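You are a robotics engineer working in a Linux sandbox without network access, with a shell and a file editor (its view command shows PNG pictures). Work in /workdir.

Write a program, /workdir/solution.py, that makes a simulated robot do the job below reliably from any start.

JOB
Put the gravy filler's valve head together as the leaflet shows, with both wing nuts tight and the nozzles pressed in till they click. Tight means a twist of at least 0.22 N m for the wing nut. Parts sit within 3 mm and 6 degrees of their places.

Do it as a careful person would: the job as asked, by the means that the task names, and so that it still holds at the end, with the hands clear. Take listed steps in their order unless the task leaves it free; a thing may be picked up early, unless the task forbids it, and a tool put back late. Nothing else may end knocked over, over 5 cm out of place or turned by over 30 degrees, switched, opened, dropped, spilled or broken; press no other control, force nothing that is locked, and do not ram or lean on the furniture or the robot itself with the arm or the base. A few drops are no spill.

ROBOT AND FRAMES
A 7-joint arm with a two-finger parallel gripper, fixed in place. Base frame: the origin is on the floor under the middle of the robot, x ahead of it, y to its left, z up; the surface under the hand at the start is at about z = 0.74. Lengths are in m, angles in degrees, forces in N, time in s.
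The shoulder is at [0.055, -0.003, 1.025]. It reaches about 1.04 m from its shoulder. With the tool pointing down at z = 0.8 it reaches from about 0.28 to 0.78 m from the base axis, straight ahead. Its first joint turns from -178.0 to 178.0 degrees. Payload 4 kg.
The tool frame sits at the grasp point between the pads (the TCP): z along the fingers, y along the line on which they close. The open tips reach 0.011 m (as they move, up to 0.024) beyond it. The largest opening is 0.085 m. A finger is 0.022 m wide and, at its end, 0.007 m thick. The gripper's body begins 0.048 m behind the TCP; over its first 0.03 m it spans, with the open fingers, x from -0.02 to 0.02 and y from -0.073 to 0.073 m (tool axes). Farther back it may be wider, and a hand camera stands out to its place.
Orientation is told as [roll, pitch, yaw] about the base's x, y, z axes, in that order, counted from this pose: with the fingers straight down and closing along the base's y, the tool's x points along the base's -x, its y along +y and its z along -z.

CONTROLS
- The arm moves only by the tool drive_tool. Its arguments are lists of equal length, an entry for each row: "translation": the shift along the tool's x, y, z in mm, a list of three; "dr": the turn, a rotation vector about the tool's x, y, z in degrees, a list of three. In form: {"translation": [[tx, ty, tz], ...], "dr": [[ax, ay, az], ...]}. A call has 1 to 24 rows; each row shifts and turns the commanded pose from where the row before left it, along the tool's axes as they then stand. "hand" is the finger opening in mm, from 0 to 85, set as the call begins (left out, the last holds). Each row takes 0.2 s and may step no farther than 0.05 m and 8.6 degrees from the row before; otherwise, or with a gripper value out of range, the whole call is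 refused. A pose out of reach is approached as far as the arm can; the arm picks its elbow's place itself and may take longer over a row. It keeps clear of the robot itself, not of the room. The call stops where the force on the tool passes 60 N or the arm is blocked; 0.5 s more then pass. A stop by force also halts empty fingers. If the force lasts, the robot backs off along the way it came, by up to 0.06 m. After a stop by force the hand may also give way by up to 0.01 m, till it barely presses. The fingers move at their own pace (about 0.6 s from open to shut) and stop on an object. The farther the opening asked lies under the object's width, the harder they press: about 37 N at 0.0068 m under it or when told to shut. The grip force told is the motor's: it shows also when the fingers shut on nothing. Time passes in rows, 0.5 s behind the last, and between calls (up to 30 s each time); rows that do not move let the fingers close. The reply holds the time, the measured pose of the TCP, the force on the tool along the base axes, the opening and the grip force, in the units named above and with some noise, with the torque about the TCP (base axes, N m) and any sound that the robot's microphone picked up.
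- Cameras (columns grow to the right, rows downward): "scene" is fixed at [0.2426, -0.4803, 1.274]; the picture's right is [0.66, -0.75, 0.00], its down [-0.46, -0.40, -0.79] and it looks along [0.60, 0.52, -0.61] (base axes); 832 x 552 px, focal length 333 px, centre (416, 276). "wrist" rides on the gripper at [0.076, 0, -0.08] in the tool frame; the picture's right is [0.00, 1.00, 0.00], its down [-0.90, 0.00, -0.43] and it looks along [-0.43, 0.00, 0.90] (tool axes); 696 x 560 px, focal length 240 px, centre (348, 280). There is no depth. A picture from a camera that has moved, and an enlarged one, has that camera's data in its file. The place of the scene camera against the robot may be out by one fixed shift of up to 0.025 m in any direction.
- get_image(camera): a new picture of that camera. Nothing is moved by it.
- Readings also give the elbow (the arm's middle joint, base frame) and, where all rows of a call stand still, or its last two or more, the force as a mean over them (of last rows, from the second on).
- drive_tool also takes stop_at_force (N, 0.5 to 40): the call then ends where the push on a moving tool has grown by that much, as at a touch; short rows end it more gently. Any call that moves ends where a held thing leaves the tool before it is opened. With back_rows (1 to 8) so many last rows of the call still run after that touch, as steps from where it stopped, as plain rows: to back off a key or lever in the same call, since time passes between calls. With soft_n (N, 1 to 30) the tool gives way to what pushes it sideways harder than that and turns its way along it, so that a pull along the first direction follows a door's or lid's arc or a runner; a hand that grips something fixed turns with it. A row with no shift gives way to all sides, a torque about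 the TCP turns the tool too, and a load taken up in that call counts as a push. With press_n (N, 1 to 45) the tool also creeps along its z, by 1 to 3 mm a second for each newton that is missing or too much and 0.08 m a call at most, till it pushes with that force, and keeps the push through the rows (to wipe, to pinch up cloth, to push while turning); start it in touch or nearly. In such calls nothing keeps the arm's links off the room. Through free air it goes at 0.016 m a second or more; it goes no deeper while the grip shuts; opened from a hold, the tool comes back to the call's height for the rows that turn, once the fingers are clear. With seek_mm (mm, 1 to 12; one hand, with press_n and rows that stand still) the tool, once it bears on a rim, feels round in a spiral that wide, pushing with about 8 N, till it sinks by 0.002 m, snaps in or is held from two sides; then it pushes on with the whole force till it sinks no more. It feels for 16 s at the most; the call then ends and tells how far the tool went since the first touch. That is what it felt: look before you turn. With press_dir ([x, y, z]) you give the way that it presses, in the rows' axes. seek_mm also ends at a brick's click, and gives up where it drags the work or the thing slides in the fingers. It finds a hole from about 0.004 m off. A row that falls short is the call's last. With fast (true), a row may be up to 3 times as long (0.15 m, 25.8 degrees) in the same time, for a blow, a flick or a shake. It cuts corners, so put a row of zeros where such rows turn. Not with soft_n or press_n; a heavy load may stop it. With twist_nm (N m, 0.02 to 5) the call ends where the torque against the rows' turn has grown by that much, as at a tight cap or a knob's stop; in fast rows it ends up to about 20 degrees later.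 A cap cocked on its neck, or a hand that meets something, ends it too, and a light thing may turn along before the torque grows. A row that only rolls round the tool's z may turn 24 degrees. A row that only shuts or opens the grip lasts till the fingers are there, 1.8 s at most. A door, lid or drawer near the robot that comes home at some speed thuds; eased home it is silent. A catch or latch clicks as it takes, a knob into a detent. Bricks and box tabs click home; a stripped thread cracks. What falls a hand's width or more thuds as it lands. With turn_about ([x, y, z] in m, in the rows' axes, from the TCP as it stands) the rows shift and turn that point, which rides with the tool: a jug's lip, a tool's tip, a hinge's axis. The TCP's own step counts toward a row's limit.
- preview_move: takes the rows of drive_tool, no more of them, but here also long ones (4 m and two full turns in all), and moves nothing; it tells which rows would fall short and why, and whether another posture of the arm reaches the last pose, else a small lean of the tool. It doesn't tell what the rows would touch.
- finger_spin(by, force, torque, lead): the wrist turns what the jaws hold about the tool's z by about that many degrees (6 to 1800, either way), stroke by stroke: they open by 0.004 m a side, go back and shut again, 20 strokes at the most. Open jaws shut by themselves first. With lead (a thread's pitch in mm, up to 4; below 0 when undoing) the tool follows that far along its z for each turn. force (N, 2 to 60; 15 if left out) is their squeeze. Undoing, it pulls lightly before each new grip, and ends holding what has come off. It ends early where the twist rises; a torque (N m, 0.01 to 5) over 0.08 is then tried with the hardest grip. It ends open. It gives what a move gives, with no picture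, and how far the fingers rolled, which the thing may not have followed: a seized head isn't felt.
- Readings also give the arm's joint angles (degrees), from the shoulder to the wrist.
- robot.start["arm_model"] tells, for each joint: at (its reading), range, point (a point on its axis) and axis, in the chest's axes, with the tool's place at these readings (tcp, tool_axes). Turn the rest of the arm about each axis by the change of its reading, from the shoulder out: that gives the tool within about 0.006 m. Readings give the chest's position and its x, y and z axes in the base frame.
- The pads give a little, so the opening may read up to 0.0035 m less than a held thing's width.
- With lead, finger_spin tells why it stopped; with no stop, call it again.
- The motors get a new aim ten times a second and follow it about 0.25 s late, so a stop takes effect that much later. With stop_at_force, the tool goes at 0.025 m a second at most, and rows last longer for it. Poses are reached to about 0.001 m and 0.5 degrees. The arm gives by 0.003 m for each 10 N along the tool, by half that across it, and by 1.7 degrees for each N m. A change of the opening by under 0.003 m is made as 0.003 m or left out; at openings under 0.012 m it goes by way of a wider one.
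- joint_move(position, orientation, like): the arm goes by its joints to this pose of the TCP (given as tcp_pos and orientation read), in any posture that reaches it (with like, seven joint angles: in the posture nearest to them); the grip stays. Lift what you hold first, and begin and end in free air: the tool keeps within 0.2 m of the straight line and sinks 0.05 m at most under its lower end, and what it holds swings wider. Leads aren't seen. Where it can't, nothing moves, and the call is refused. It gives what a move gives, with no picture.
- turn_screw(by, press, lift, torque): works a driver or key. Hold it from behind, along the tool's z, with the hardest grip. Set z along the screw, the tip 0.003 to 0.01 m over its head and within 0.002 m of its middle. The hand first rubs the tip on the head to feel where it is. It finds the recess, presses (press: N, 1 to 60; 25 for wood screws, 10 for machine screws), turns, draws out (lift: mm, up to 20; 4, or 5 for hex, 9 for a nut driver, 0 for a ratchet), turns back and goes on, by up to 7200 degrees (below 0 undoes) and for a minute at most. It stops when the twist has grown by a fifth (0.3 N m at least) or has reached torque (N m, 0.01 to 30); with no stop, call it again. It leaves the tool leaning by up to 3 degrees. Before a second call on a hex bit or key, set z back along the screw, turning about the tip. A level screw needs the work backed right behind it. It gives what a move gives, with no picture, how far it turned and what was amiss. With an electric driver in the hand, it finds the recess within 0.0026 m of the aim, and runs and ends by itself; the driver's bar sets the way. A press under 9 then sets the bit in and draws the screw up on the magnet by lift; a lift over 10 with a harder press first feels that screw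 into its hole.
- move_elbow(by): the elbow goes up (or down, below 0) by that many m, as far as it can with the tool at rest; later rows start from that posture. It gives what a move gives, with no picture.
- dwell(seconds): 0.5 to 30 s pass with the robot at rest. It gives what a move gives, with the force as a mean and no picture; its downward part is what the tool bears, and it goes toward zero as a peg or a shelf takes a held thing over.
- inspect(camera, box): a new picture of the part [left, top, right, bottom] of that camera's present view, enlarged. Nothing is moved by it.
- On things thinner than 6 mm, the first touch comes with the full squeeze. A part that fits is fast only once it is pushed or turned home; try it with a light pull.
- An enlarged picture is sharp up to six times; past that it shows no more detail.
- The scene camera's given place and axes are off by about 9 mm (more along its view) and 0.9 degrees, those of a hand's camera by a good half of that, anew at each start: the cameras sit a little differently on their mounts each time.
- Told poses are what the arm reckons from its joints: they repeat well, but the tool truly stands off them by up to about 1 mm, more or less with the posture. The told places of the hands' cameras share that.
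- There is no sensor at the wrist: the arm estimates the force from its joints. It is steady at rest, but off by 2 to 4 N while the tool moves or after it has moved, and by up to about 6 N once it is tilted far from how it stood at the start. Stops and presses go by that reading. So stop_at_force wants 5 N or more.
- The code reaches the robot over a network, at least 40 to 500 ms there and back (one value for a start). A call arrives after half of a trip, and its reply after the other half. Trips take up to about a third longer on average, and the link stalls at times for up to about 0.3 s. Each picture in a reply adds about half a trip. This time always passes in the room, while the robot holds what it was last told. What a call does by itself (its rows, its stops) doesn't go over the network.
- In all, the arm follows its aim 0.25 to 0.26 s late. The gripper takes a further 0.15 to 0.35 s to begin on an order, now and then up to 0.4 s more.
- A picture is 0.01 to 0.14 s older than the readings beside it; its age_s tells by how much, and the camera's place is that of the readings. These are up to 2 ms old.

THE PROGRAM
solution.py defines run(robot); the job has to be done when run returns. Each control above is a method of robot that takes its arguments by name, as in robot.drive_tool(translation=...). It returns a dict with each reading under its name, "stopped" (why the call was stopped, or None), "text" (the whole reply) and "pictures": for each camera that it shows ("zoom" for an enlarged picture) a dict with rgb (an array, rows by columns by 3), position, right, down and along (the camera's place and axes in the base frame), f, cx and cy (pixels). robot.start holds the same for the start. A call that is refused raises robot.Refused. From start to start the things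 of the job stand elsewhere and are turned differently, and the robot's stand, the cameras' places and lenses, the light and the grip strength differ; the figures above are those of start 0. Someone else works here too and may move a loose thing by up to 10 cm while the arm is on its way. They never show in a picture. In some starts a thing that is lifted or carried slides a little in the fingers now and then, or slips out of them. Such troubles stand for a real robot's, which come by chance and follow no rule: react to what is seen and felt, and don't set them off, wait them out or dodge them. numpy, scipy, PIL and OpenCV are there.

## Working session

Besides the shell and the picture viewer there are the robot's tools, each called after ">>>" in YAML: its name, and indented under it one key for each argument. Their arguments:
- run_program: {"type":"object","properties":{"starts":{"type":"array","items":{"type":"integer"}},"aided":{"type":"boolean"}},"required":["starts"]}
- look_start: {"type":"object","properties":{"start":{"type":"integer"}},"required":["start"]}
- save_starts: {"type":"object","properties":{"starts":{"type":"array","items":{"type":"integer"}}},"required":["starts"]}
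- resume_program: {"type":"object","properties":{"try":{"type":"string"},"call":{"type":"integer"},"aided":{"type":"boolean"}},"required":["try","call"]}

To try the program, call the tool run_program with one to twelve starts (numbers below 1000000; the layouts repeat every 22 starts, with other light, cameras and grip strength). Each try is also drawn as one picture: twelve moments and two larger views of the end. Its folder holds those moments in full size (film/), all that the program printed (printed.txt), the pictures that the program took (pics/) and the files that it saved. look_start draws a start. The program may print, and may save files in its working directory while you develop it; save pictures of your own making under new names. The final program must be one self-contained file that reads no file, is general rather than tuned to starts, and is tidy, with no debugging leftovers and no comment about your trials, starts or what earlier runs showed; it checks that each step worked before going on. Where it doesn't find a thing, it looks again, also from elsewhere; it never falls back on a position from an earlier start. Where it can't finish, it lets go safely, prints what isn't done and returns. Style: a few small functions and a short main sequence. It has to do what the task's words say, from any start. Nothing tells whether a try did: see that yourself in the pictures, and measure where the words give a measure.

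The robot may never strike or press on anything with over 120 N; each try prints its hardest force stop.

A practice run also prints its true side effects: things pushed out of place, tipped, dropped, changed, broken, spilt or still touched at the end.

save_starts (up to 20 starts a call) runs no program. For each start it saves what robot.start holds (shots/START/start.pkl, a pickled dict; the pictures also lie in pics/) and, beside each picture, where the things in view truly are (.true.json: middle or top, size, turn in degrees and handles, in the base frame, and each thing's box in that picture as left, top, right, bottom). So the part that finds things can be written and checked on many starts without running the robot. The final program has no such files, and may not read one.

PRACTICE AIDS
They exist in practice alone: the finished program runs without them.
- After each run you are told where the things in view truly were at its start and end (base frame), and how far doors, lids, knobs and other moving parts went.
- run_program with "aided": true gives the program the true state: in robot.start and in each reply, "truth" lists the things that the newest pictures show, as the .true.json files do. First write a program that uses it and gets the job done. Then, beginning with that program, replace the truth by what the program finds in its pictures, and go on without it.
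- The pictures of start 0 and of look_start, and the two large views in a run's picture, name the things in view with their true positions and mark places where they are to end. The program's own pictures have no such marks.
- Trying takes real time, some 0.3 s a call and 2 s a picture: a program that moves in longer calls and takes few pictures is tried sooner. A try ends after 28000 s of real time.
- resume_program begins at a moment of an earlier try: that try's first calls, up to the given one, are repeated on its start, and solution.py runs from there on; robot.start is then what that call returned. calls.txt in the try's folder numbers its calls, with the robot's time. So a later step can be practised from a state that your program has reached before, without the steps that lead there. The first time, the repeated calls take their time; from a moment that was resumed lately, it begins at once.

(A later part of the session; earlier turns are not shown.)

>>> run_program:
  starts: [84,86,87,88,90,93,94,95,96,97,98,99]
  aided: true

```text
start 84: the program ran to its end; ended at 1938 s after 1038 calls; force stops 0; side effects: none; picture: runs/027_start84/film.png
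truly, at the start (base frame, m): valve seat middle [0.526, 0.367, 0.751], turned 122.0 degrees; valve seat middle [0.755, 0.009, 0.751], turned -2.0 degrees; valve seat middle [0.487, 0.096, 0.751], turned 9.0 degrees; poppet middle [0.8, 0.229, 0.759], turned -151.0 degrees; poppet middle [0.731, 0.059, 0.759], turned 92.0 degrees; poppet middle [0.643, 0.349, 0.759], turned -4.0 degrees; spring middle [0.667, 0.281, 0.771], turned 147.0 degrees; spring middle [0.638, 0.074, 0.753], turned -153.0 degrees; spring middle [0.774, 0.296, 0.753], turned -169.0 degrees; sight tube middle [0.567, -0.508, 0.783], turned -174.0 degrees; sight tube middle [0.479, -0.406, 0.76], turned -96.0 degrees; sight tube middle [0.615, -0.194, 0.76], turned 23.0 degrees; head cover middle [0.675, -0.1, 0.758], turned -90.0 degrees; wing nut middle [0.461, -0.489, 0.749], turned 124.0 degrees; wing nut middle [0.572, -0.334, 0.767], turned -16.0 degrees; nozzle middle [0.458, -0.048, 0.752], turned 140.0 degrees
truly, at the end (base frame, m): valve seat middle [0.55, -0.1, 0.781], turned 167.0 degrees; valve seat middle [0.55, -0.156, 0.781], turned 103.0 degrees; valve seat middle [0.55, -0.044, 0.781], turned 112.0 degrees; poppet middle [0.55, -0.044, 0.797], turned -122.0 degrees; poppet middle [0.55, -0.156, 0.797], turned -72.0 degrees; poppet middle [0.551, -0.101, 0.797], turned 117.0 degrees; spring middle [0.55, -0.156, 0.815], turned -153.0 degrees; sight tube middle [0.55, -0.1, 0.804], turned -55.0 degrees; sight tube middle [0.549, -0.043, 0.804], turned -147.0 degrees; sight tube middle [0.549, -0.156, 0.804], turned -99.0 degrees; head cover middle [0.55, -0.1, 0.835], turned -90.0 degrees; wing nut middle [0.55, 0.006, 0.853], turned -46.0 degrees; wing nut middle [0.55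, -0.206, 0.853], turned -110.0 degrees; nozzle middle [0.55, -0.1, 0.853], turned -121.0 degrees; nozzle middle [0.55, -0.044, 0.853], turned -9.0 degrees; nozzle middle [0.55, -0.156, 0.853], turned 123.0 degrees
The valve head is together: the wing nuts are tight and the nozzles are home.

start 86: the program ran to its end; ended at 2287 s after 1026 calls; force stops 0; side effects: none; picture: runs/027_start86/film.png
truly, at the start (base frame, m): valve seat middle [0.489, 0.077, 0.751], turned -2.0 degrees; valve seat middle [0.514, 0.154, 0.753], turned 103.0 degrees; valve seat middle [0.607, 0.373, 0.769], turned -78.0 degrees; poppet middle [0.451, 0.251, 0.759], turned -151.0 degrees; poppet middle [0.435, 0.337, 0.759], turned -161.0 degrees; poppet middle [0.795, 0.337, 0.759], turned 178.0 degrees; spring middle [0.73, 0.191, 0.771], turned -59.0 degrees; spring middle [0.747, 0.083, 0.753], turned -87.0 degrees; spring middle [0.627, 0.452, 0.753], turned 168.0 degrees; sight tube middle [0.789, -0.344, 0.765], turned -92.0 degrees; sight tube middle [0.458, -0.322, 0.76], turned 84.0 degrees; sight tube middle [0.46, -0.105, 0.765], turned 107.0 degrees; head cover middle [0.675, 0.0, 0.758], turned -90.0 degrees; wing nut middle [0.612, -0.134, 0.749], turned -52.0 degrees; wing nut middle [0.66, -0.14, 0.749], turned -17.0 degrees; nozzle middle [0.402, -0.083, 0.752], turned -145.0 degrees
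truly, at the end (base frame, m): valve seat middle [0.55, 0.0, 0.781], turned 88.0 degrees; valve seat middle [0.55, -0.056, 0.781], turned 116.0 degrees; valve seat middle [0.55, 0.056, 0.781], turned -33.0 degrees; poppet middle [0.551, -0.056, 0.797], turned -56.0 degrees; sight tube middle [0.551, 0.0, 0.804], turned -122.0 degrees; sight tube middle [0.551, 0.057, 0.804], turned -33.0 degrees; sight tube middle [0.55, -0.056, 0.804], turned -103.0 degrees; head cover middle [0.55, -0.001, 0.835], turned -90.0 degrees; wing nut middle [0.55, 0.106, 0.853], turned -16.0 degrees; wing nut middle [0.55, -0.106, 0.853], turned 88.0 degrees; nozzle middle [0.55, 0.055, 0.853], turned 91.0 degrees; nozzle middle [0.551, -0.001, 0.853], turned -56.0 degrees; nozzle middle [0.55, -0.057, 0.853], turned -124.0 degrees; cover rest middle [0.675, 0.0, 0.746], turned -90.0 degrees; drying board middle [0.63, -0.3, 0.749], turned -90.0 degrees; leaflet middle [0.887, 0.005, 0.873], turned -91.0 degrees
The valve head is together: the wing nuts are tight and the nozzles are home.

start 87: the program ran to its end; ended at 1870 s after 1047 calls; force stops 0; side effects: none; picture: runs/027_start87/film.png
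truly, at the start (base frame, m): valve seat middle [0.776, 0.352, 0.751], turned 161.0 degrees; valve seat middle [0.528, 0.205, 0.757], turned 177.0 degrees; valve seat middle [0.473, 0.319, 0.751], turned 118.0 degrees; poppet middle [0.484, 0.523, 0.759], turned -50.0 degrees; poppet middle [0.757, 0.082, 0.759], turned -173.0 degrees; poppet middle [0.477, 0.214, 0.759], turned 130.0 degrees; spring middle [0.796, 0.414, 0.753], turned 23.0 degrees; spring middle [0.671, 0.44, 0.771], turned 102.0 degrees; spring middle [0.487, 0.386, 0.753], turned 42.0 degrees; sight tube middle [0.548, -0.255, 0.783], turned 88.0 degrees; sight tube middle [0.474, -0.274, 0.765], turned -83.0 degrees; sight tube middle [0.551, -0.395, 0.765], turned -116.0 degrees; head cover middle [0.67, 0.068, 0.758], turned -99.0 degrees; wing nut middle [0.656, -0.385, 0.749], turned -122.0 degrees; wing nut middle [0.483, -0.098, 0.752], turned 85.0 degrees; nozzle middle [0.836, -0.263, 0.752], turned 73.0 degrees
truly, at the end (base frame, m): valve seat middle [0.55, 0.05, 0.781], turned -108.0 degrees; valve seat middle [0.55, -0.006, 0.781], turned -116.0 degrees; valve seat middle [0.55, 0.106, 0.781], turned -93.0 degrees; poppet middle [0.549, 0.05, 0.797], turned 56.0 degrees; sight tube middle [0.549, 0.05, 0.804], turned -77.0 degrees; sight tube middle [0.549, 0.107, 0.804], turned 97.0 degrees; sight tube middle [0.549, -0.006, 0.804], turned 64.0 degrees; head cover middle [0.549, 0.049, 0.835], turned -90.0 degrees; wing nut middle [0.55, 0.156, 0.853], turned 60.0 degrees; wing nut middle [0.55, -0.056, 0.853], turned 52.0 degrees; nozzle middle [0.549, -0.007, 0.853], turned -147.0 degrees; nozzle middle [0.549, 0.105, 0.853], turned -91.0 degrees; nozzle middle [0.549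, 0.049, 0.853], turned -15.0 degrees; cover rest middle [0.67, 0.068, 0.746], turned -99.0 degrees; drying board middle [0.63, -0.25, 0.749], turned -90.0 degrees; leaflet middle [0.905, 0.009, 0.873], turned -88.0 degrees
The valve head is together: the wing nuts are tight and the nozzles are home.

start 88: the program ran to its end; ended at 1993 s after 1038 calls; force stops 0; side effects: none; picture: runs/027_start88/film.png
truly, at the start (base frame, m): valve seat middle [0.616, 0.265, 0.769], turned 89.0 degrees; valve seat middle [0.486, 0.42, 0.751], turned -177.0 degrees; valve seat middle [0.744, 0.173, 0.758], turned 67.0 degrees; poppet middle [0.743, 0.444, 0.759], turned -62.0 degrees; poppet middle [0.461, 0.184, 0.759], turned -74.0 degrees; poppet middle [0.441, 0.084, 0.759], turned -107.0 degrees; spring middle [0.771, 0.318, 0.753], turned 102.0 degrees; spring middle [0.491, 0.286, 0.753], turned -49.0 degrees; spring middle [0.761, 0.029, 0.753], turned 95.0 degrees; sight tube middle [0.466, -0.302, 0.783], turned 147.0 degrees; sight tube middle [0.54, -0.429, 0.765], turned 62.0 degrees; sight tube middle [0.595, -0.335, 0.783], turned -101.0 degrees; head cover middle [0.701, 0.012, 0.758], turned 89.0 degrees; wing nut middle [0.765, -0.294, 0.749], turned 98.0 degrees; wing nut middle [0.618, -0.175, 0.752], turned -5.0 degrees; nozzle middle [0.676, -0.175, 0.752], turned 84.0 degrees
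truly, at the end (base frame, m): spring middle [0.55, -0.055, 0.815], turned -110.0 degrees; sight tube middle [0.551, -0.056, 0.804], turned 169.0 degrees; sight tube middle [0.551, 0.057, 0.804], turned 139.0 degrees; head cover middle [0.55, 0.001, 0.835], turned 90.0 degrees; wing nut middle [0.55, -0.106, 0.853], turned -77.0 degrees; wing nut middle [0.55, 0.106, 0.853], turned -15.0 degrees; nozzle middle [0.55, 0.001, 0.853], turned -78.0 degrees; nozzle middle [0.55, 0.057, 0.853], turned -81.0 degrees; nozzle middle [0.55, -0.055, 0.853], turned -123.0 degrees; cover rest middle [0.675, 0.0, 0.746], turned -90.0 degrees; drying board middle [0.563, -0.298, 0.749], turned -91.0 degrees; leaflet middle [0.918, 0.032, 0.873], turned -91.0 degrees
The valve head is together: the wing nuts are tight and the nozzles are home.

start 90: the program ran to its end; ended at 2188 s after 1025 calls; force stops 0; side effects: none; picture: runs/027_start90/film.png
truly, at the start (base frame, m): valve seat middle [0.536, 0.435, 0.769], turned 148.0 degrees; valve seat middle [0.459, 0.313, 0.751], turned -18.0 degrees; valve seat middle [0.458, 0.196, 0.751], turned -76.0 degrees; poppet middle [0.737, 0.25, 0.759], turned -1.0 degrees; poppet middle [0.669, 0.561, 0.759], turned -48.0 degrees; poppet middle [0.736, 0.201, 0.759], turned -169.0 degrees; spring middle [0.746, 0.161, 0.753], turned 34.0 degrees; spring middle [0.486, 0.253, 0.753], turned -44.0 degrees; spring middle [0.473, 0.146, 0.753], turned -151.0 degrees; sight tube middle [0.626, -0.039, 0.76], turned -178.0 degrees; sight tube middle [0.572, -0.161, 0.783], turned 61.0 degrees; sight tube middle [0.49, -0.218, 0.765], turned 55.0 degrees; head cover middle [0.675, 0.1, 0.758], turned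 -90.0 degrees; wing nut middle [0.617, 0.17, 0.749], turned -148.0 degrees; wing nut middle [0.804, -0.269, 0.749], turned -85.0 degrees; nozzle middle [0.683, -0.054, 0.753], turned 139.0 degrees
truly, at the end (base frame, m): valve seat middle [0.55, 0.156, 0.781], turned -16.0 degrees; spring middle [0.55, 0.045, 0.815], turned 107.0 degrees; sight tube middle [0.55, 0.044, 0.804], turned -134.0 degrees; sight tube middle [0.55, 0.1, 0.804], turned -155.0 degrees; head cover middle [0.55, 0.1, 0.835], turned -90.0 degrees; wing nut middle [0.55, 0.206, 0.853], turned 63.0 degrees; wing nut middle [0.55, -0.006, 0.853], turned -107.0 degrees; nozzle middle [0.55, 0.1, 0.853], turned 2.0 degrees; nozzle middle [0.55, 0.156, 0.853], turned -54.0 degrees; nozzle middle [0.55, 0.044, 0.853], turned 91.0 degrees; cover rest middle [0.675, 0.1, 0.746], turned -90.0 degrees; drying board middle [0.63, -0.2, 0.749], turned -90.0 degrees; leaflet middle [0.881, 0.132, 0.873], turned -88.0 degrees
The valve head is together: the wing nuts are tight and the nozzles are home.

start 93: the program ran to its end; ended at 1939 s after 1000 calls; force stops 0; side effects: none; picture: runs/027_start93/film.png
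truly, at the start (base frame, m): valve seat middle [0.662, 0.088, 0.769], turned -149.0 degrees; valve seat middle [0.74, 0.238, 0.751], turned 163.0 degrees; valve seat middle [0.489, -0.127, 0.751], turned -159.0 degrees; poppet middle [0.588, 0.295, 0.759], turned -3.0 degrees; poppet middle [0.71, -0.063, 0.759], turned 10.0 degrees; poppet middle [0.419, -0.152, 0.759], turned 170.0 degrees; spring middle [0.724, 0.011, 0.771], turned -91.0 degrees; spring middle [0.489, 0.075, 0.753], turned -55.0 degrees; spring middle [0.612, 0.08, 0.771], turned 4.0 degrees; sight tube middle [0.593, -0.667, 0.765], turned -154.0 degrees; sight tube middle [0.766, -0.618, 0.765], turned 83.0 degrees; sight tube middle [0.642, -0.367, 0.765], turned -74.0 degrees; head cover middle [0.719, -0.23, 0.758], turned -90.0 degrees; wing nut middle [0.488, -0.34, 0.749], turned 63.0 degrees; wing nut middle [0.563, -0.532, 0.767], turned -63.0 degrees; nozzle middle [0.803, -0.44, 0.752], turned 98.0 degrees
truly, at the end (base frame, m): valve seat middle [0.55, -0.256, 0.781], turned -73.0 degrees; valve seat middle [0.55, -0.144, 0.781], turned 161.0 degrees; spring middle [0.55, -0.257, 0.815], turned 149.0 degrees; sight tube middle [0.549, -0.2, 0.804], turned -19.0 degrees; sight tube middle [0.55, -0.255, 0.804], turned 29.0 degrees; sight tube middle [0.55, -0.145, 0.804], turned 136.0 degrees; head cover middle [0.549, -0.2, 0.835], turned -90.0 degrees; wing nut middle [0.55, -0.094, 0.853], turned -165.0 degrees; wing nut middle [0.55, -0.306, 0.853], turned 38.0 degrees; nozzle middle [0.549, -0.144, 0.853], turned 90.0 degrees; nozzle middle [0.549, -0.256, 0.853], turned 79.0 degrees; nozzle middle [0.549, -0.2, 0.853], turned 141.0 degrees; cover rest middle [0.719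, -0.23, 0.746], turned -90.0 degrees; drying board middle [0.63, -0.5, 0.749], turned -90.0 degrees; leaflet middle [0.916, -0.112, 0.873], turned -77.0 degrees
The valve head is together: the wing nuts are tight and the nozzles are home.

start 94: the program ran to its end; ended at 2057 s after 897 calls; force stops 0; side effects: filler nut on the floor; picture: runs/027_start94/film.png
truly, at the start (base frame, m): valve seat middle [0.688, 0.332, 0.769], turned 33.0 degrees; valve seat middle [0.604, 0.173, 0.755], turned 149.0 degrees; valve seat middle [0.495, 0.285, 0.751], turned -165.0 degrees; poppet middle [0.42, 0.357, 0.759], turned -108.0 degrees; poppet middle [0.636, 0.437, 0.759], turned -65.0 degrees; poppet middle [0.397, 0.153, 0.759], turned -158.0 degrees; spring middle [0.711, 0.254, 0.771], turned 17.0 degrees; spring middle [0.671, 0.198, 0.771], turned 135.0 degrees; spring middle [0.72, 0.466, 0.753], turned 35.0 degrees; sight tube middle [0.644, -0.45, 0.765], turned 102.0 degrees; sight tube middle [0.751, -0.153, 0.765], turned 170.0 degrees; sight tube middle [0.653, -0.236, 0.782], turned 50.0 degrees; head cover middle [0.714, 0.045, 0.758], turned -78.0 degrees; wing nut middle [0.633, -0.157, 0.749], turned -176.0 degrees; wing nut middle [0.487, -0.233, 0.749], turned -180.0 degrees; nozzle middle [0.441, -0.374, 0.752], turned -109.0 degrees
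truly, at the end (base frame, m): head cover middle [0.551, 0.0, 0.835], turned -90.0 degrees; nozzle middle [0.441, -0.374, 0.752], turned -109.0 degrees; drying board middle [0.63, 0.3, 0.749], turned -90.0 degrees
Stopped: no wing nut is left to be seen. Steps not done: wing nut, nozzle

start 95: the program ran to its end; ended at 2135 s after 1021 calls; force stops 0; side effects: none; picture: runs/027_start95/film.png
truly, at the start (base frame, m): valve seat middle [0.578, 0.455, 0.751], turned -178.0 degrees; valve seat middle [0.566, 0.201, 0.755], turned 64.0 degrees; valve seat middle [0.446, 0.436, 0.751], turned 23.0 degrees; poppet middle [0.596, 0.173, 0.752], turned -113.0 degrees; poppet middle [0.413, 0.149, 0.759], turned 112.0 degrees; poppet middle [0.456, 0.181, 0.752], turned -69.0 degrees; spring middle [0.641, 0.312, 0.771], turned 34.0 degrees; spring middle [0.804, 0.257, 0.753], turned 78.0 degrees; spring middle [0.643, 0.424, 0.771], turned 63.0 degrees; sight tube middle [0.54, -0.157, 0.76], turned 131.0 degrees; sight tube middle [0.617, -0.259, 0.783], turned -3.0 degrees; sight tube middle [0.476, -0.404, 0.765], turned 26.0 degrees; head cover middle [0.665, -0.017, 0.758], turned -104.0 degrees; wing nut middle [0.505, -0.284, 0.753], turned 135.0 degrees; wing nut middle [0.738, -0.176, 0.752], turned 136.0 degrees; nozzle middle [0.792, -0.301, 0.752], turned -170.0 degrees
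truly, at the end (base frame, m): valve seat middle [0.55, 0.056, 0.781], turned -166.0 degrees; valve seat middle [0.55, -0.056, 0.781], turned 95.0 degrees; valve seat middle [0.55, 0.0, 0.781], turned 125.0 degrees; poppet middle [0.551, -0.056, 0.797], turned -117.0 degrees; spring middle [0.552, -0.056, 0.815], turned 179.0 degrees; sight tube middle [0.551, 0.055, 0.804], turned 55.0 degrees; sight tube middle [0.551, -0.001, 0.804], turned -168.0 degrees; sight tube middle [0.551, -0.057, 0.804], turned -124.0 degrees; head cover middle [0.549, 0.0, 0.835], turned -90.0 degrees; wing nut middle [0.55, -0.106, 0.853], turned -129.0 degrees; wing nut middle [0.55, 0.106, 0.853], turned 46.0 degrees; nozzle middle [0.549, -0.001, 0.853], turned -88.0 degrees; nozzle middle [0.549, 0.056, 0.853], turned -33.0 degrees; nozzle middle [0.55, -0.056, 0.853], turned -90.0 degrees; cover rest middle [0.683, 0.025, 0.746], turned -95.0 degrees; drying board middle [0.63, -0.3, 0.749], turned -90.0 degrees
The valve head is together: the wing nuts are tight and the nozzles are home.

start 96: the program ran to its end; ended at 2586 s after 1229 calls; force stops 0; side effects: none; picture: runs/027_start96/film.png
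truly, at the start (base frame, m): valve seat middle [0.551, 0.042, 0.755], turned 6.0 degrees; valve seat middle [0.492, 0.17, 0.755], turned -89.0 degrees; valve seat middle [0.614, -0.05, 0.751], turned -10.0 degrees; poppet middle [0.454, 0.335, 0.759], turned -88.0 degrees; poppet middle [0.617, 0.396, 0.759], turned 59.0 degrees; poppet middle [0.746, -0.223, 0.759], turned -168.0 degrees; spring middle [0.735, 0.092, 0.771], turned 123.0 degrees; spring middle [0.458, 0.284, 0.753], turned 155.0 degrees; spring middle [0.481, 0.109, 0.753], turned -51.0 degrees; sight tube middle [0.475, -0.342, 0.765], turned 145.0 degrees; sight tube middle [0.588, -0.342, 0.783], turned -21.0 degrees; sight tube middle [0.677, -0.362, 0.783], turned -134.0 degrees; head cover middle [0.675, -0.092, 0.758], turned -90.0 degrees; wing nut middle [0.516, -0.561, 0.749], turned -130.0 degrees; wing nut middle [0.649, -0.527, 0.752], turned 158.0 degrees; nozzle middle [0.827, -0.456, 0.752], turned -105.0 degrees
truly, at the end (base frame, m): poppet middle [0.55, -0.156, 0.797], turned 170.0 degrees; spring middle [0.551, -0.155, 0.815], turned -134.0 degrees; head cover middle [0.55, -0.1, 0.835], turned -90.0 degrees; wing nut middle [0.55, 0.006, 0.853], turned -127.0 degrees; wing nut middle [0.55, -0.206, 0.853], turned 73.0 degrees; nozzle middle [0.55, -0.156, 0.853], turned -122.0 degrees; nozzle middle [0.55, -0.044, 0.853], turned -156.0 degrees; nozzle middle [0.55, -0.1, 0.853], turned -2.0 degrees; cover rest middle [0.675, -0.092, 0.746], turned -90.0 degrees; drying board middle [0.64, -0.402, 0.749], turned -90.0 degrees; leaflet middle [0.883, -0.183, 0.873], turned -90.0 degrees
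The valve head is together: the wing nuts are tight and the nozzles are home.

start 97: the program ran to its end; ended at 2193 s after 1129 calls; force stops 0; side effects: none; picture: runs/027_start97/film.png
truly, at the start (base frame, m): valve seat middle [0.721, 0.104, 0.751], turned -140.0 degrees; valve seat middle [0.479, 0.222, 0.755], turned 89.0 degrees; valve seat middle [0.493, 0.338, 0.755], turned 83.0 degrees; poppet middle [0.689, 0.095, 0.759], turned -51.0 degrees; poppet middle [0.895, 0.222, 0.759], turned 130.0 degrees; poppet middle [0.618, 0.425, 0.752], turned 144.0 degrees; spring middle [0.697, 0.396, 0.753], turned -165.0 degrees; spring middle [0.669, 0.348, 0.771], turned -99.0 degrees; spring middle [0.526, 0.132, 0.753], turned 34.0 degrees; sight tube middle [0.672, -0.084, 0.76], turned 113.0 degrees; sight tube middle [0.737, -0.49, 0.765], turned -32.0 degrees; sight tube middle [0.469, -0.444, 0.76], turned -75.0 degrees; head cover middle [0.737, -0.067, 0.758], turned -84.0 degrees; wing nut middle [0.527, -0.331, 0.767], turned 170.0 degrees; wing nut middle [0.662, -0.194, 0.749], turned -156.0 degrees; nozzle middle [0.41, -0.106, 0.752], turned 22.0 degrees
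truly, at the end (base frame, m): valve seat middle [0.6, 0.006, 0.781], turned -52.0 degrees; valve seat middle [0.6, -0.106, 0.781], turned -50.0 degrees; valve seat middle [0.6, -0.05, 0.781], turned 137.0 degrees; sight tube middle [0.599, -0.105, 0.804], turned -170.0 degrees; sight tube middle [0.6, 0.007, 0.804], turned 103.0 degrees; sight tube middle [0.601, -0.049, 0.804], turned 78.0 degrees; head cover middle [0.601, -0.05, 0.835], turned -90.0 degrees; wing nut middle [0.6, -0.156, 0.853], turned 48.0 degrees; wing nut middle [0.6, 0.056, 0.853], turned -102.0 degrees; nozzle middle [0.601, -0.05, 0.853], turned -120.0 degrees; nozzle middle [0.601, -0.107, 0.853], turned 101.0 degrees; nozzle middle [0.601, 0.005, 0.853], turned -8.0 degrees; cover rest middle [0.737, -0.067, 0.746], turned -84.0 degrees; drying board middle [0.632, -0.368, 0.749], turned -79.0 degrees; leaflet middle [0.928, -0.063, 0.873], turned -86.0 degrees
The valve head is together: the wing nuts are tight and the nozzles are home.

start 98: the program ran to its end; ended at 2185 s after 1081 calls; force stops 0; side effects: none; picture: runs/027_start98/film.png
truly, at the start (base frame, m): valve seat middle [0.49, 0.16, 0.751], turned 35.0 degrees; valve seat middle [0.482, 0.081, 0.751], turned 100.0 degrees; valve seat middle [0.539, 0.463, 0.751], turned -79.0 degrees; poppet middle [0.788, 0.427, 0.759], turned -125.0 degrees; poppet middle [0.376, 0.28, 0.759], turned -97.0 degrees; poppet middle [0.469, -0.033, 0.752], turned 85.0 degrees; spring middle [0.646, 0.314, 0.771], turned -108.0 degrees; spring middle [0.617, 0.065, 0.753], turned -33.0 degrees; spring middle [0.762, 0.38, 0.753], turned 121.0 degrees; sight tube middle [0.675, -0.448, 0.765], turned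 -53.0 degrees; sight tube middle [0.652, -0.123, 0.76], turned 46.0 degrees; sight tube middle [0.473, -0.265, 0.76], turned -91.0 degrees; head cover middle [0.71, -0.009, 0.758], turned -85.0 degrees; wing nut middle [0.588, -0.253, 0.767], turned 90.0 degrees; wing nut middle [0.504, -0.322, 0.753], turned 41.0 degrees; nozzle middle [0.824, -0.24, 0.752], turned -46.0 degrees
truly, at the end (base frame, m): sight tube middle [0.55, -0.056, 0.804], turned -85.0 degrees; sight tube middle [0.551, 0.057, 0.804], turned 147.0 degrees; head cover middle [0.55, -0.001, 0.835], turned -90.0 degrees; wing nut middle [0.55, 0.106, 0.853], turned 61.0 degrees; wing nut middle [0.55, -0.106, 0.853], turned -93.0 degrees; nozzle middle [0.55, 0.056, 0.853], turned -34.0 degrees; nozzle middle [0.551, -0.057, 0.853], turned -165.0 degrees; nozzle middle [0.551, -0.001, 0.853], turned -120.0 degrees; cover rest middle [0.704, -0.033, 0.746], turned -89.0 degrees; drying board middle [0.63, -0.3, 0.749], turned -90.0 degrees; leaflet middle [0.91, 0.061, 0.873], turned -96.0 degrees
The valve head is together: the wing nuts are tight and the nozzles are home.

start 99: the program ran to its end; ended at 1921 s after 982 calls; force stops 0; side effects: none; picture: runs/027_start99/film.png
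truly, at the start (base frame, m): valve seat middle [0.499, 0.374, 0.757], turned 116.0 degrees; valve seat middle [0.792, 0.298, 0.751], turned 76.0 degrees; valve seat middle [0.685, 0.486, 0.751], turned 108.0 degrees; poppet middle [0.473, 0.12, 0.759], turned -20.0 degrees; poppet middle [0.761, 0.138, 0.759], turned -163.0 degrees; poppet middle [0.618, -0.015, 0.759], turned -159.0 degrees; spring middle [0.717, 0.344, 0.771], turned -77.0 degrees; spring middle [0.486, 0.487, 0.753], turned 101.0 degrees; spring middle [0.67, 0.324, 0.771], turned 1.0 degrees; sight tube middle [0.472, -0.067, 0.765], turned -118.0 degrees; sight tube middle [0.623, -0.414, 0.76], turned 176.0 degrees; sight tube middle [0.476, -0.298, 0.765], turned 16.0 degrees; head cover middle [0.675, 0.05, 0.758], turned -90.0 degrees; wing nut middle [0.528, -0.166, 0.767], turned -121.0 degrees; wing nut middle [0.703, -0.12, 0.749], turned 157.0 degrees; nozzle middle [0.369, -0.12, 0.752], turned 130.0 degrees
truly, at the end (base frame, m): poppet middle [0.551, -0.006, 0.797], turned 47.0 degrees; spring middle [0.551, -0.005, 0.815], turned -163.0 degrees; sight tube middle [0.551, -0.007, 0.804], turned -33.0 degrees; sight tube middle [0.551, 0.106, 0.804], turned -134.0 degrees; head cover middle [0.55, 0.049, 0.835], turned -90.0 degrees; wing nut middle [0.55, -0.056, 0.853], turned 115.0 degrees; wing nut middle [0.55, 0.156, 0.853], turned -112.0 degrees; nozzle middle [0.55, -0.007, 0.853], turned 79.0 degrees; nozzle middle [0.55, 0.049, 0.853], turned 180.0 degrees; nozzle middle [0.55, 0.105, 0.853], turned -69.0 degrees; cover rest middle [0.675, 0.05, 0.746], turned -90.0 degrees; drying board middle [0.63, -0.25, 0.749], turned -90.0 degrees; leaflet middle [0.909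, -0.006, 0.873], turned -96.0 degrees
The valve head is together: the wing nuts are tight and the nozzles are home.
```

```bash
cd /workdir; grep -v 'scores first\| sweep' runs/027_start94/log.txt | awk -F' ' '{n=substr($1,2)+0; if(n>=470) print}' | cut -c1-150; for s in 84 86 87 88 90 93 95 96 97 98 99; do echo "== $s"; grep -n 'take False\|hand False\|insert False\|DRAG\|TRAVEL\|REVIEWED\|plan None\|press False\|gauge None\|placed 2 ... score 0.[0-3]' runs/027_start$s/log.txt | cut -d: -f2- | cut -c1-110; grep -c sweep runs/027_start$s/log.txt; done; grep -h 'placed 2' runs/027_start*/log.txt | awk '{print $4,$6}' | sort | awk '{a[$1]=a[$1]" "$2} END{for(k in a) print k,a[k]}'
```

```text
c471  insert True [0.5, 0.3, -0.4] [-0.1, -0.6, 2.8] 
c476  placed 1 sig score 0.65 [0.8, 0.3, -0.2] true[1.2, 0.1, -0.2] t0
c482 FIND sight tube [653.0, -236.0, 783.0] t 0 s 0.85 true[-0.1, -0.3, -1.2] t0 1s
c482  plan w 40 tilts 0 0 open 52 52 cost 0.38 0.0 to [550.0, -0.0, 805.0] 0 0s
c490  take True agree 0.67 moved [-0.02, -0.42, -0.02] w 39.2
c495  hand True agree 0.62 d [-0.3, 0.1, 0.3] pitch -0.4 true [0.1, 0.6, 0.9]
c497  insert True [1.0, 0.5, 0.3] [-1.7, 1.1, 4.8] 
c502  placed 1 sig score 0.67 [1.1, 0.4, -0.1] true[1.1, 0.1, -0.2] t0
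c508 FIND sight tube [644.0, -450.0, 765.0] t 0 s 0.85 true[-0.1, -0.4, -0.2] t0 4s
c508  plan w 40 tilts 7 8 open 52 52 cost 0.39 0.02 to [550.0, -56.0, 805.0] 0 0s
c516  take True agree 0.61 moved [-0.11, -0.47, -0.04] w 40.0
c521  hand True agree 0.55 d [-0.1, 0.1, 0.5] pitch -0.5 true [-0.1, 0.3, 1.3]
c523  insert True [0.5, 0.2, 0.3] [-0.9, 0.5, 4.3] 
c528  placed 1 sig score 0.62 [1.3, -0.8, -0.1] true[1.1, -0.9, -0.2] t0
c537 FIND cover [714.0, 46.0, 759.0] t 0 s 0.74 true[0.1, -0.5, -0.8] t0 3s
c537  plan w 48 tilts 0 0 open 60 60 cost 0.86 0.0 to [550.0, -0.0, 836.0] 0 4s
c545  take True agree 0.77 moved [0.06, -0.23, -0.01] w 48.0
c547  hand True agree 0.67 d [-0.3, -0.1, 0.5] pitch -0.1 true [-0.2, 0.1, 1.3]
c551  hand True agree 0.67 d [-0.2, -0.1, 0.5] pitch -0.2 true [0.4, 0.2, 1.2]
c553  insert True [0.9, 0.1, 0.2] [-0.4, 0.8, 0.7] 
c558  placed 1 cov score 0.74 [0.5, -0.3, 0.1] true[1.1, 0.1, -0.7] t0
c564 FIND wing nut [633.0, -157.0, 750.0] t 90 s 0.66 true[0.3, -0.2, -1.2] t90 6s
c564  plan w 42.3 tilts 9 60 open 54.3 54.3 cost 1.38 3.72 to [420.0, 340.0, 756.0] 22 19s
c572  take True agree 0.74 moved [0.0, -0.11, 0.01] w 42.8
c574  TRAVEL STOP stopped in row 6: the held thing left the tool; the commanded pose is now the measured one [412.0, 355.0, 929.0]
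c574  set down False
c578  placed 1 cov score 0.65 [0.9, 0.6, -0.3] true[1.1, 0.1, -0.7] t0
c578  REVIEWED 13
c584 FIND wing nut [487.0, -232.0, 750.0] t 90 s 0.69 true[-0.2, -0.8, -1.2] t90 2s
c584  plan w 10.3 tilts 8 61 open 22.3 22.3 cost 1.9 4.13 to [400.0, 420.0, 756.0] 22 19s
c592  take True agree 0.6 moved [0.01, 0.01, -0.0] w 11.6
c600  set down True
c606 FIND wing nut [395.0, 419.0, 753.0] t 0 s 0.78 true[0.6, -0.3, -1.2] t0 1s
c606  plan w 18.7 tilts 0 0 open 30.7 30.7 cost 0.6 0.0 to [550.0, 106.0, 862.0] 0 0s
c614  take True agree 0.67 moved [0.03, -0.09, 0.01] w 18.8
c618  hand True agree 0.86 d [0.2, 0.1, 0.1] pitch -0.8 true [0.8, 0.1, 1.3]
c620  insert True [0.4, 0.2, 0.2] [-1.0, -1.0, 3.2] 
c625  placed 1 win score 0.78 [0.0, -0.2, 0.1] true[0.2, 0.1, -0.7] t0
c897 END cpu 329 MB 353
== 84
c134  take False agree 0.06 moved [0.0, 0.0, -0.0] w 42.5
1
== 86
0
== 87
c211  take False agree 0.82 moved [-0.16, -0.09, 0.01] w 42.2
c875  plan None
c875  DRAG (40, [-38.0, -32.0, 0.0]) 3s
c922  take False agree 0.19 moved [0.02, -0.02, -0.0] w 36.8
c1003  placed 2 noz score 0.34 [-1.4, -1.3, 0.2] true[-2.7, -2.8, 0.6] t9
1
== 88
c165  take False agree 0.81 moved [-0.32, 0.05, -0.01] w 37.6
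c168  REVIEWED 1
0
== 90
0
== 93
0
== 95
0
== 96
c253  take False agree 0.03 moved [-0.0, 0.0, -0.0] w 22.0
c535  TRAVEL STOP stopped in row 13: the held thing left the tool; the commanded pose is now the measured one 
c539  REVIEWED 13
c555  take False agree 0.18 moved [-0.01, -0.0, 0.0] w 54.3
c595  TRAVEL STOP stopped in row 8: the held thing left the tool; the commanded pose is now the measured one [
c603  REVIEWED 14
c959  plan None
c959  DRAG (50, [-40.0, -34.0, 0.0]) 4s
c981  TRAVEL STOP stopped in row 2: the held thing left the tool; the commanded pose is now the measured one [
c985  REVIEWED 15
c1006  TRAVEL STOP stopped in row 15: the held thing left the tool; the commanded pose is now the measured one
c1010  REVIEWED 15
19
== 97
c982  plan None
c982  DRAG (50, [-48.0, -17.0, 0.0]) 4s
12
== 98
c139  take False agree 0.81 moved [-0.39, -0.21, 0.04] w 41.7
2
== 99
0
sig  0.47 0.48 0.49 0.5 0.5 0.52 0.54 0.56 0.57 0.58 0.58 0.59
noz  0.34
```

```bash
cd /workdir && ls && wc -l src/*.py && diff -r src src_027 && echo same; grep -n "c57[0-6]" runs/027_start94/trace.txt | cut -c1-400 | head -20; tail -30 runs/027_start94/log.txt | cut -c1-220
```

```text
dev
pics
runs
shots
solution.py
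src
src_023
src_024
src_025
src_027
start0
   93 src/10_geometry.py
  143 src/20_shapes.py
   34 src/25_parts.py
  127 src/30_vision.py
   49 src/35_search.py
  238 src/40_things.py
  146 src/50_arm.py
   84 src/52_hand.py
   75 src/60_body.py
  147 src/65_bench.py
  219 src/70_plan.py
  204 src/80_moves.py
  109 src/85_nuts.py
   57 src/90_main.py
 1725 total
same
c787  sweep [-380, -110, 15]
c790  sweep [-380, 210, 15]
c793  sweep [-190, 370, 15]
c796  sweep [0, 370, 15]
c799  sweep [-380, 370, 15]
c802  sweep [-190, 50, 15]
c805  sweep [-190, -110, 15]
c808  sweep [0, 50, 15]
c817  sweep [0, -110, 15]
c820  sweep [0, 210, 15]
c823  sweep [190, 50, 15]
c826  sweep [-190, 210, 15]
c829  sweep [190, -110, 15]
c832  sweep [190, 210, 15]
c835  sweep [0, -270, 15]
c838  sweep [-190, -270, 15]
c841  sweep [-380, 50, 15]
c844  sweep [-380, -110, 15]
c847  sweep [190, -270, 15]
c856  sweep [380, -270, 15]
c865  sweep [380, -110, 15]
c868  sweep [380, 50, 15]
c871  sweep [380, 210, 15]
c874  sweep [-380, -270, 15]
c883  sweep [-570, -270, 15]
c886  sweep [-570, -110, 15]
c889  sweep [-570, 50, 15]
c892  sweep [-380, 210, 15]
c895  sweep [-570, 210, 15]
c897 END cpu 329 MB 353
```

```bash
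cd /workdir && cat src/50_arm.py src/52_hand.py
```

```text
# ---------------------------------------------------------------- the arm

SHOULDER = np.array([60.0, 0.0, 1025.0])
UPPER_ARM, FOREARM, WRIST = 420.8, 314.3, 309.5
TABLE, CARRY = 740.0, 930.0   # heights of the table, roughly, and of the tool on its way
HOVER = 50.0                  # how far from a grip or a place the hand waits and looks
DOWN = np.diag([-1.0, 1.0, -1.0])
# The joints' working ranges: inside their limits, and away from the straight elbow and wrist.
JOINT_RANGE = np.array([(-165, 165), (-20, 110), (-1, 1), (10, 140), (-140, 140), (11, 111), (-165, 165)], float)


def posture(T):
    """Joint angles for tool poses, with the elbow straight up."""
    R = T[..., :3, :3]
    wrist = T[..., :3, 3] - WRIST * R[..., 2] - SHOULDER
    far = np.linalg.norm(wrist, axis=-1)
    bend, lift = (np.degrees(np.arccos(np.clip(c, -1, 1))) for c in (
        (far ** 2 - UPPER_ARM ** 2 - FOREARM ** 2) / (2 * UPPER_ARM * FOREARM),
        (far ** 2 + UPPER_ARM ** 2 - FOREARM ** 2) / (2 * UPPER_ARM * far)))
    swing, lean = heading(wrist), angle(wrist, Z) - lift
    M = np.swapaxes(turn(Z, swing) @ turn(Y, lean + bend), -1, -2) @ R
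    return np.stack([swing, lean, 0 * far, bend, -heading(M[..., 2]), angle(M[..., 2], Z),
                     heading(M[..., 2, :])], -1)


def tool_pose(q):
    """The tool poses for joint angles with the elbow straight up."""
    upper = turn(Z, q[..., 0]) @ turn(Y, q[..., 1])
    fore = upper @ turn(Y, q[..., 3])
    R = fore @ turn(Z, -q[..., 4]) @ turn(Y, q[..., 5]) @ turn(Z, 180 - q[..., 6])
    return pose(R, SHOULDER + UPPER_ARM * upper[..., 2] + FOREARM * fore[..., 2] + WRIST * R[..., 2])


def slack(T):
    """Degrees left to the nearest end of a joint's working range."""
    q = posture(T)
    return np.delete(np.minimum(q - JOINT_RANGE[:, 0], JOINT_RANGE[:, 1] - q), 2, axis=-1).min(-1)


def hand_pose(yaw, tilt, p=(0, 0, 0)):
    """The tool pointing down with its camera toward `yaw`, then tilted so that the camera rises."""
    return pose(turn(Z, np.add(yaw, 180)) @ turn(Y, tilt) @ DOWN, p)


class Arm:
    """The arm and gripper: the tool's measured pose `T`, the commanded `aim`, the clicks heard and whether anything went amiss."""

    def __init__(self, robot):
        self.robot, self.clicks, self.upset = robot, 0, False
        self.offsets = np.zeros(7)   # by how much the joints stand off their readings
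        self.note(robot.start)
        self.aim = self.T

    def swing(self, joints):
        """The tool's motion from the posture of the arm's model to these joint angles."""
        start, model = self.robot.start, self.robot.start["arm_model"]
        points, turns = 1000 * np.add(start["chest position"], model["point"]), np.subtract(joints, model["at"])
        return np.linalg.multi_dot([pose(R, point - R @ point)
                                    for point, R in zip(points, map(turn, model["axis"], turns))])

    def bias(self, joints):
        """The motion from the told pose of the tool to its true one."""
        return self.swing(joints + self.offsets) @ inv(self.swing(joints))

    def note(self, reply):
        R = Rotation.from_euler("xyz", reply["orientation"], degrees=True).as_matrix() @ DOWN
        self.reply, self.joints, self.width = reply, np.array(reply["joint angles"]), 1000 * reply["width"]
        self.told = pose(R, 1000 * np.array(reply["tcp_pos"]))
        self.T = self.bias(self.joints) @ self.told
        self.clicks += "snap" in reply["text"] or "click" in reply["text"]
        self.upset |= bool(reply["stopped"]) and not any(word in reply["stopped"] for word in ("asked", "sank"))
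        return reply["stopped"]

    def follow(self, way, **options):
        """Drive through these poses, a row for each; gives the reason for a stop, if there was one."""
        for i in range(0, len(way), 24):
            poses = np.array([self.aim, *way[i:i + 24]])
            rows = inv(poses[:-1]) @ poses[1:]
            turns = Rotation.from_matrix(rows[:, :3, :3]).as_rotvec(degrees=True)
            self.aim = poses[-1]
            stop = self.note(self.robot.drive_tool(translation=rows[:, :3, 3].tolist(), dr=turns.tolist(), **options))
            if stop:
                passed = np.array([T for A, B in zip(poses, poses[1:]) for T in between(A, B, 0.2, 0.2)])
                self.aim = passed[apart(passed, self.T).argmin()]
            if apart(self.aim, self.T) > 5 or "press_n" in options:
                self.aim = self.T
            if stop:
                return stop

    def go(self, *poses, stride=45.0, **options):
        way = [self.aim]
        for T in poses:
            way += between(way[-1], T, stride)
        return self.follow(way[1:], **options)

    def ease(self, T, stride=5.0, force=12):
        """Go straight toward T until something is touched, allowing for how far the arm stands off its aim."""
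        return self.go(shifted(T, self.aim[:3, 3] - self.T[:3, 3]), stride=stride, stop_at_force=force)

    def roll(self, degrees, pace, **options):
        """Roll about the tool's own axis, by at most `pace` degrees a row."""
        angles = np.linspace(0, degrees, 2 + int(abs(degrees) / (pace + 0.01)))[1:]
        return self.follow(self.aim @ pose(turn(Z, angles)), **options)

    def grip(self, width):
        self.go(self.aim, hand=float(np.clip(width, 0, 85)))

    def holding(self):
        return self.reply["gripper_force"] > 8 and self.width > 4

    def put_down(self):
        """Lower whatever the hand holds till it bears, and open the fingers."""
        if self.holding():
            self.ease(raised(self.aim, TABLE - self.aim[2, 3]), force=6)
            self.grip(self.width + 12)
        self.go(aloft(self.aim))

    def jump(self, T):
        """Go by the joints into the usual posture for this pose; gives the reason if it can't."""
        angles = Rotation.from_matrix(T[:3, :3] @ DOWN).as_euler("xyz", degrees=True)
        try:
            stop = self.note(self.robot.joint_move(position=(T[:3, 3] / 1000).tolist(), orientation=angles.tolist(),
                                                   like=posture(T).tolist()))
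        except self.robot.Refused as refusal:
            return str(refusal)
        self.aim = self.T if stop else T
        return stop

    def travel(self, T, **options):
        """Rise to the carrying height, cross along the joints' own way and come down to T."""
        A, B = aloft(self.aim), aloft(T)
        steps = 2 + int(np.abs(posture(A) - posture(B)).max() / 20)
        stop = self.go(*map(aloft, tool_pose(np.linspace(posture(A), posture(B), steps)[:-1])), B, **options)
        if not stop and apart(self.T, B) > 5:
            stop = self.jump(B)
        self.aim = blend(self.aim, self.T, 0.2)
        return stop or (self.go(T) if gap(B, T) > 0.1 else None)


def aloft(T):
    """The pose at the carrying height or above, drawn in or pushed out as far as the arm needs."""
    outward = np.outer(sorted(range(-200, 101, 5), key=abs), unit(T[:3, 3] * (1, 1, 0)))
    options = shifted(raised(T, max(CARRY - T[2, 3], 0)), outward)
    return options[np.argmax(np.minimum(slack(options), 0))]


# ---------------------------------------------------------------- the hand and its camera

# Boxes in the tool's frame, as (x, y, z) ranges.
PALM = [((-19, 19), (-38, 38), (-100, -48)), ((-19, 19), (-72, 72), (-100, -58))]
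FITTINGS = [((58, 86), (-13, 13), (-100, -77)), ((66, 96), (-13, 13), (-114, -88)), ((-53, 60), (-18, 18), (-120, -86)),
            ((-53, -30), (-18, 18), (-115, -75)), ((33, 78), (-46, 46), (-156, -132)),
            ((-40, 40), (-40, 40), (-130, -85)), ((-46, 46), (-46, 46), (-260, -130))]


def fingertip(width):
    """How far beyond the tool's origin the fingers end at this opening."""
    return np.interp(width, [0, 20, 40, 60, 85], [24, 23.8, 22.3, 18.7, 11])


def fingers(width, stroke=0.0):
    """Boxes for the pads, their backs and the knuckles, as each finger opens from this width by `stroke`."""
    y, z = width / 2, fingertip(width)
    return [((-x, x), (side * (y + near), side * (y + far + stroke)), (z - back, z - front))
            for x, near, far, back, front in ((11, 0, 7.5, 38, 0), (9, 7.5, 13, 42, 5), (18, 0, 30, 65, 40))
            for side in (-1, 1)]


class Camera:
    """The wrist camera. `error` is its true pose in the frame of the told one."""

    def __init__(self, arm):
        self.arm, self.error = arm, np.eye(4)
        self.whole = View(arm.robot.start["pictures"]["wrist"])
        self.mount, self.count = inv(arm.T) @ self.whole.told, 1

    def over(self, point, distance, yaw, tilt, ray):
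        """The tool pose that sees a point along `ray` (tool frame), from this distance."""
        T = hand_pose(yaw, tilt)
        return shifted(T, point - apply(T, self.mount[:3, 3] + distance * unit(ray)))

    def shoot(self, point, zoom):
        """An enlarged picture around a point, once the arm is still, with the hand masked out."""
        self.arm.note(self.arm.robot.dwell(seconds=0.8))
        self.whole.camera = self.arm.T @ self.mount @ self.error
        size = np.array(self.whole.rgb.shape[1::-1])
        half = size / zoom / 2
        middle = np.clip(self.whole.project(point), half, size - half)
        reply = self.arm.robot.inspect(camera="wrist", box=np.r_[middle - half, middle + half].tolist())
        view = self.view(reply["pictures"]["zoom"], self.arm.joints, self.arm.width)
        self.count += 1
        self.mount = blend(self.mount, inv(self.arm.told) @ view.told, 1 / self.count)
        return view

    def correct(self, view):
        """Give a view the true poses of its camera and of the tool."""
        true = self.arm.bias(view.joints) @ view.told
        view.camera, view.tool = true @ self.error, true @ inv(self.mount)

    def view(self, picture, joints, width):
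        view = View(picture)
        view.joints = joints
        self.correct(view)
        for box in fingers(width + 1) + PALM:
            corners = view.project(apply(view.tool, list(itertools.product(*box))))
            cv2.fillConvexPoly(view.free, cv2.convexHull(np.int32(corners)), 0)
        return view

    def calibrate(self, fits, body):
        """Find the mount's error, the joints' offsets and the body's pose, from views paired with its pose in their frames."""
        seen = [(view, apply(fit, P), P) for view, fit in fits
                for P in [BODY.points[view.sees(apply(view.camera @ fit, BODY.points))][::8]]]

        def adopt(x):
            self.error = motion(np.r_[x[:3], np.radians(x[3:6])], np.zeros(3))
            self.arm.offsets = np.r_[0, x[6:11], 0]   # those of the outer joints only move the body and the mount
            for view, _ in fits:
                self.correct(view)
            return pose(turn(Z, x[11]), x[12:])

        def misses(x):
            T = adopt(x)
            pairs = [(apply(inv(view.camera) @ T, P), Q) for view, Q, P in seen]
            return np.concatenate([600 * (A[:, :2] / A[:, 2:] - B[:, :2] / B[:, 2:]).ravel() for A, B in pairs]
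                                  + [x[:11] / np.repeat([8, 0.6, 0.04], [3, 3, 5])])

        start = np.r_[np.zeros(11), heading(body[:3, 0]), body[:3, 3]]
        return adopt(least_squares(misses, start, x_scale="jac", loss="soft_l1").x)
```

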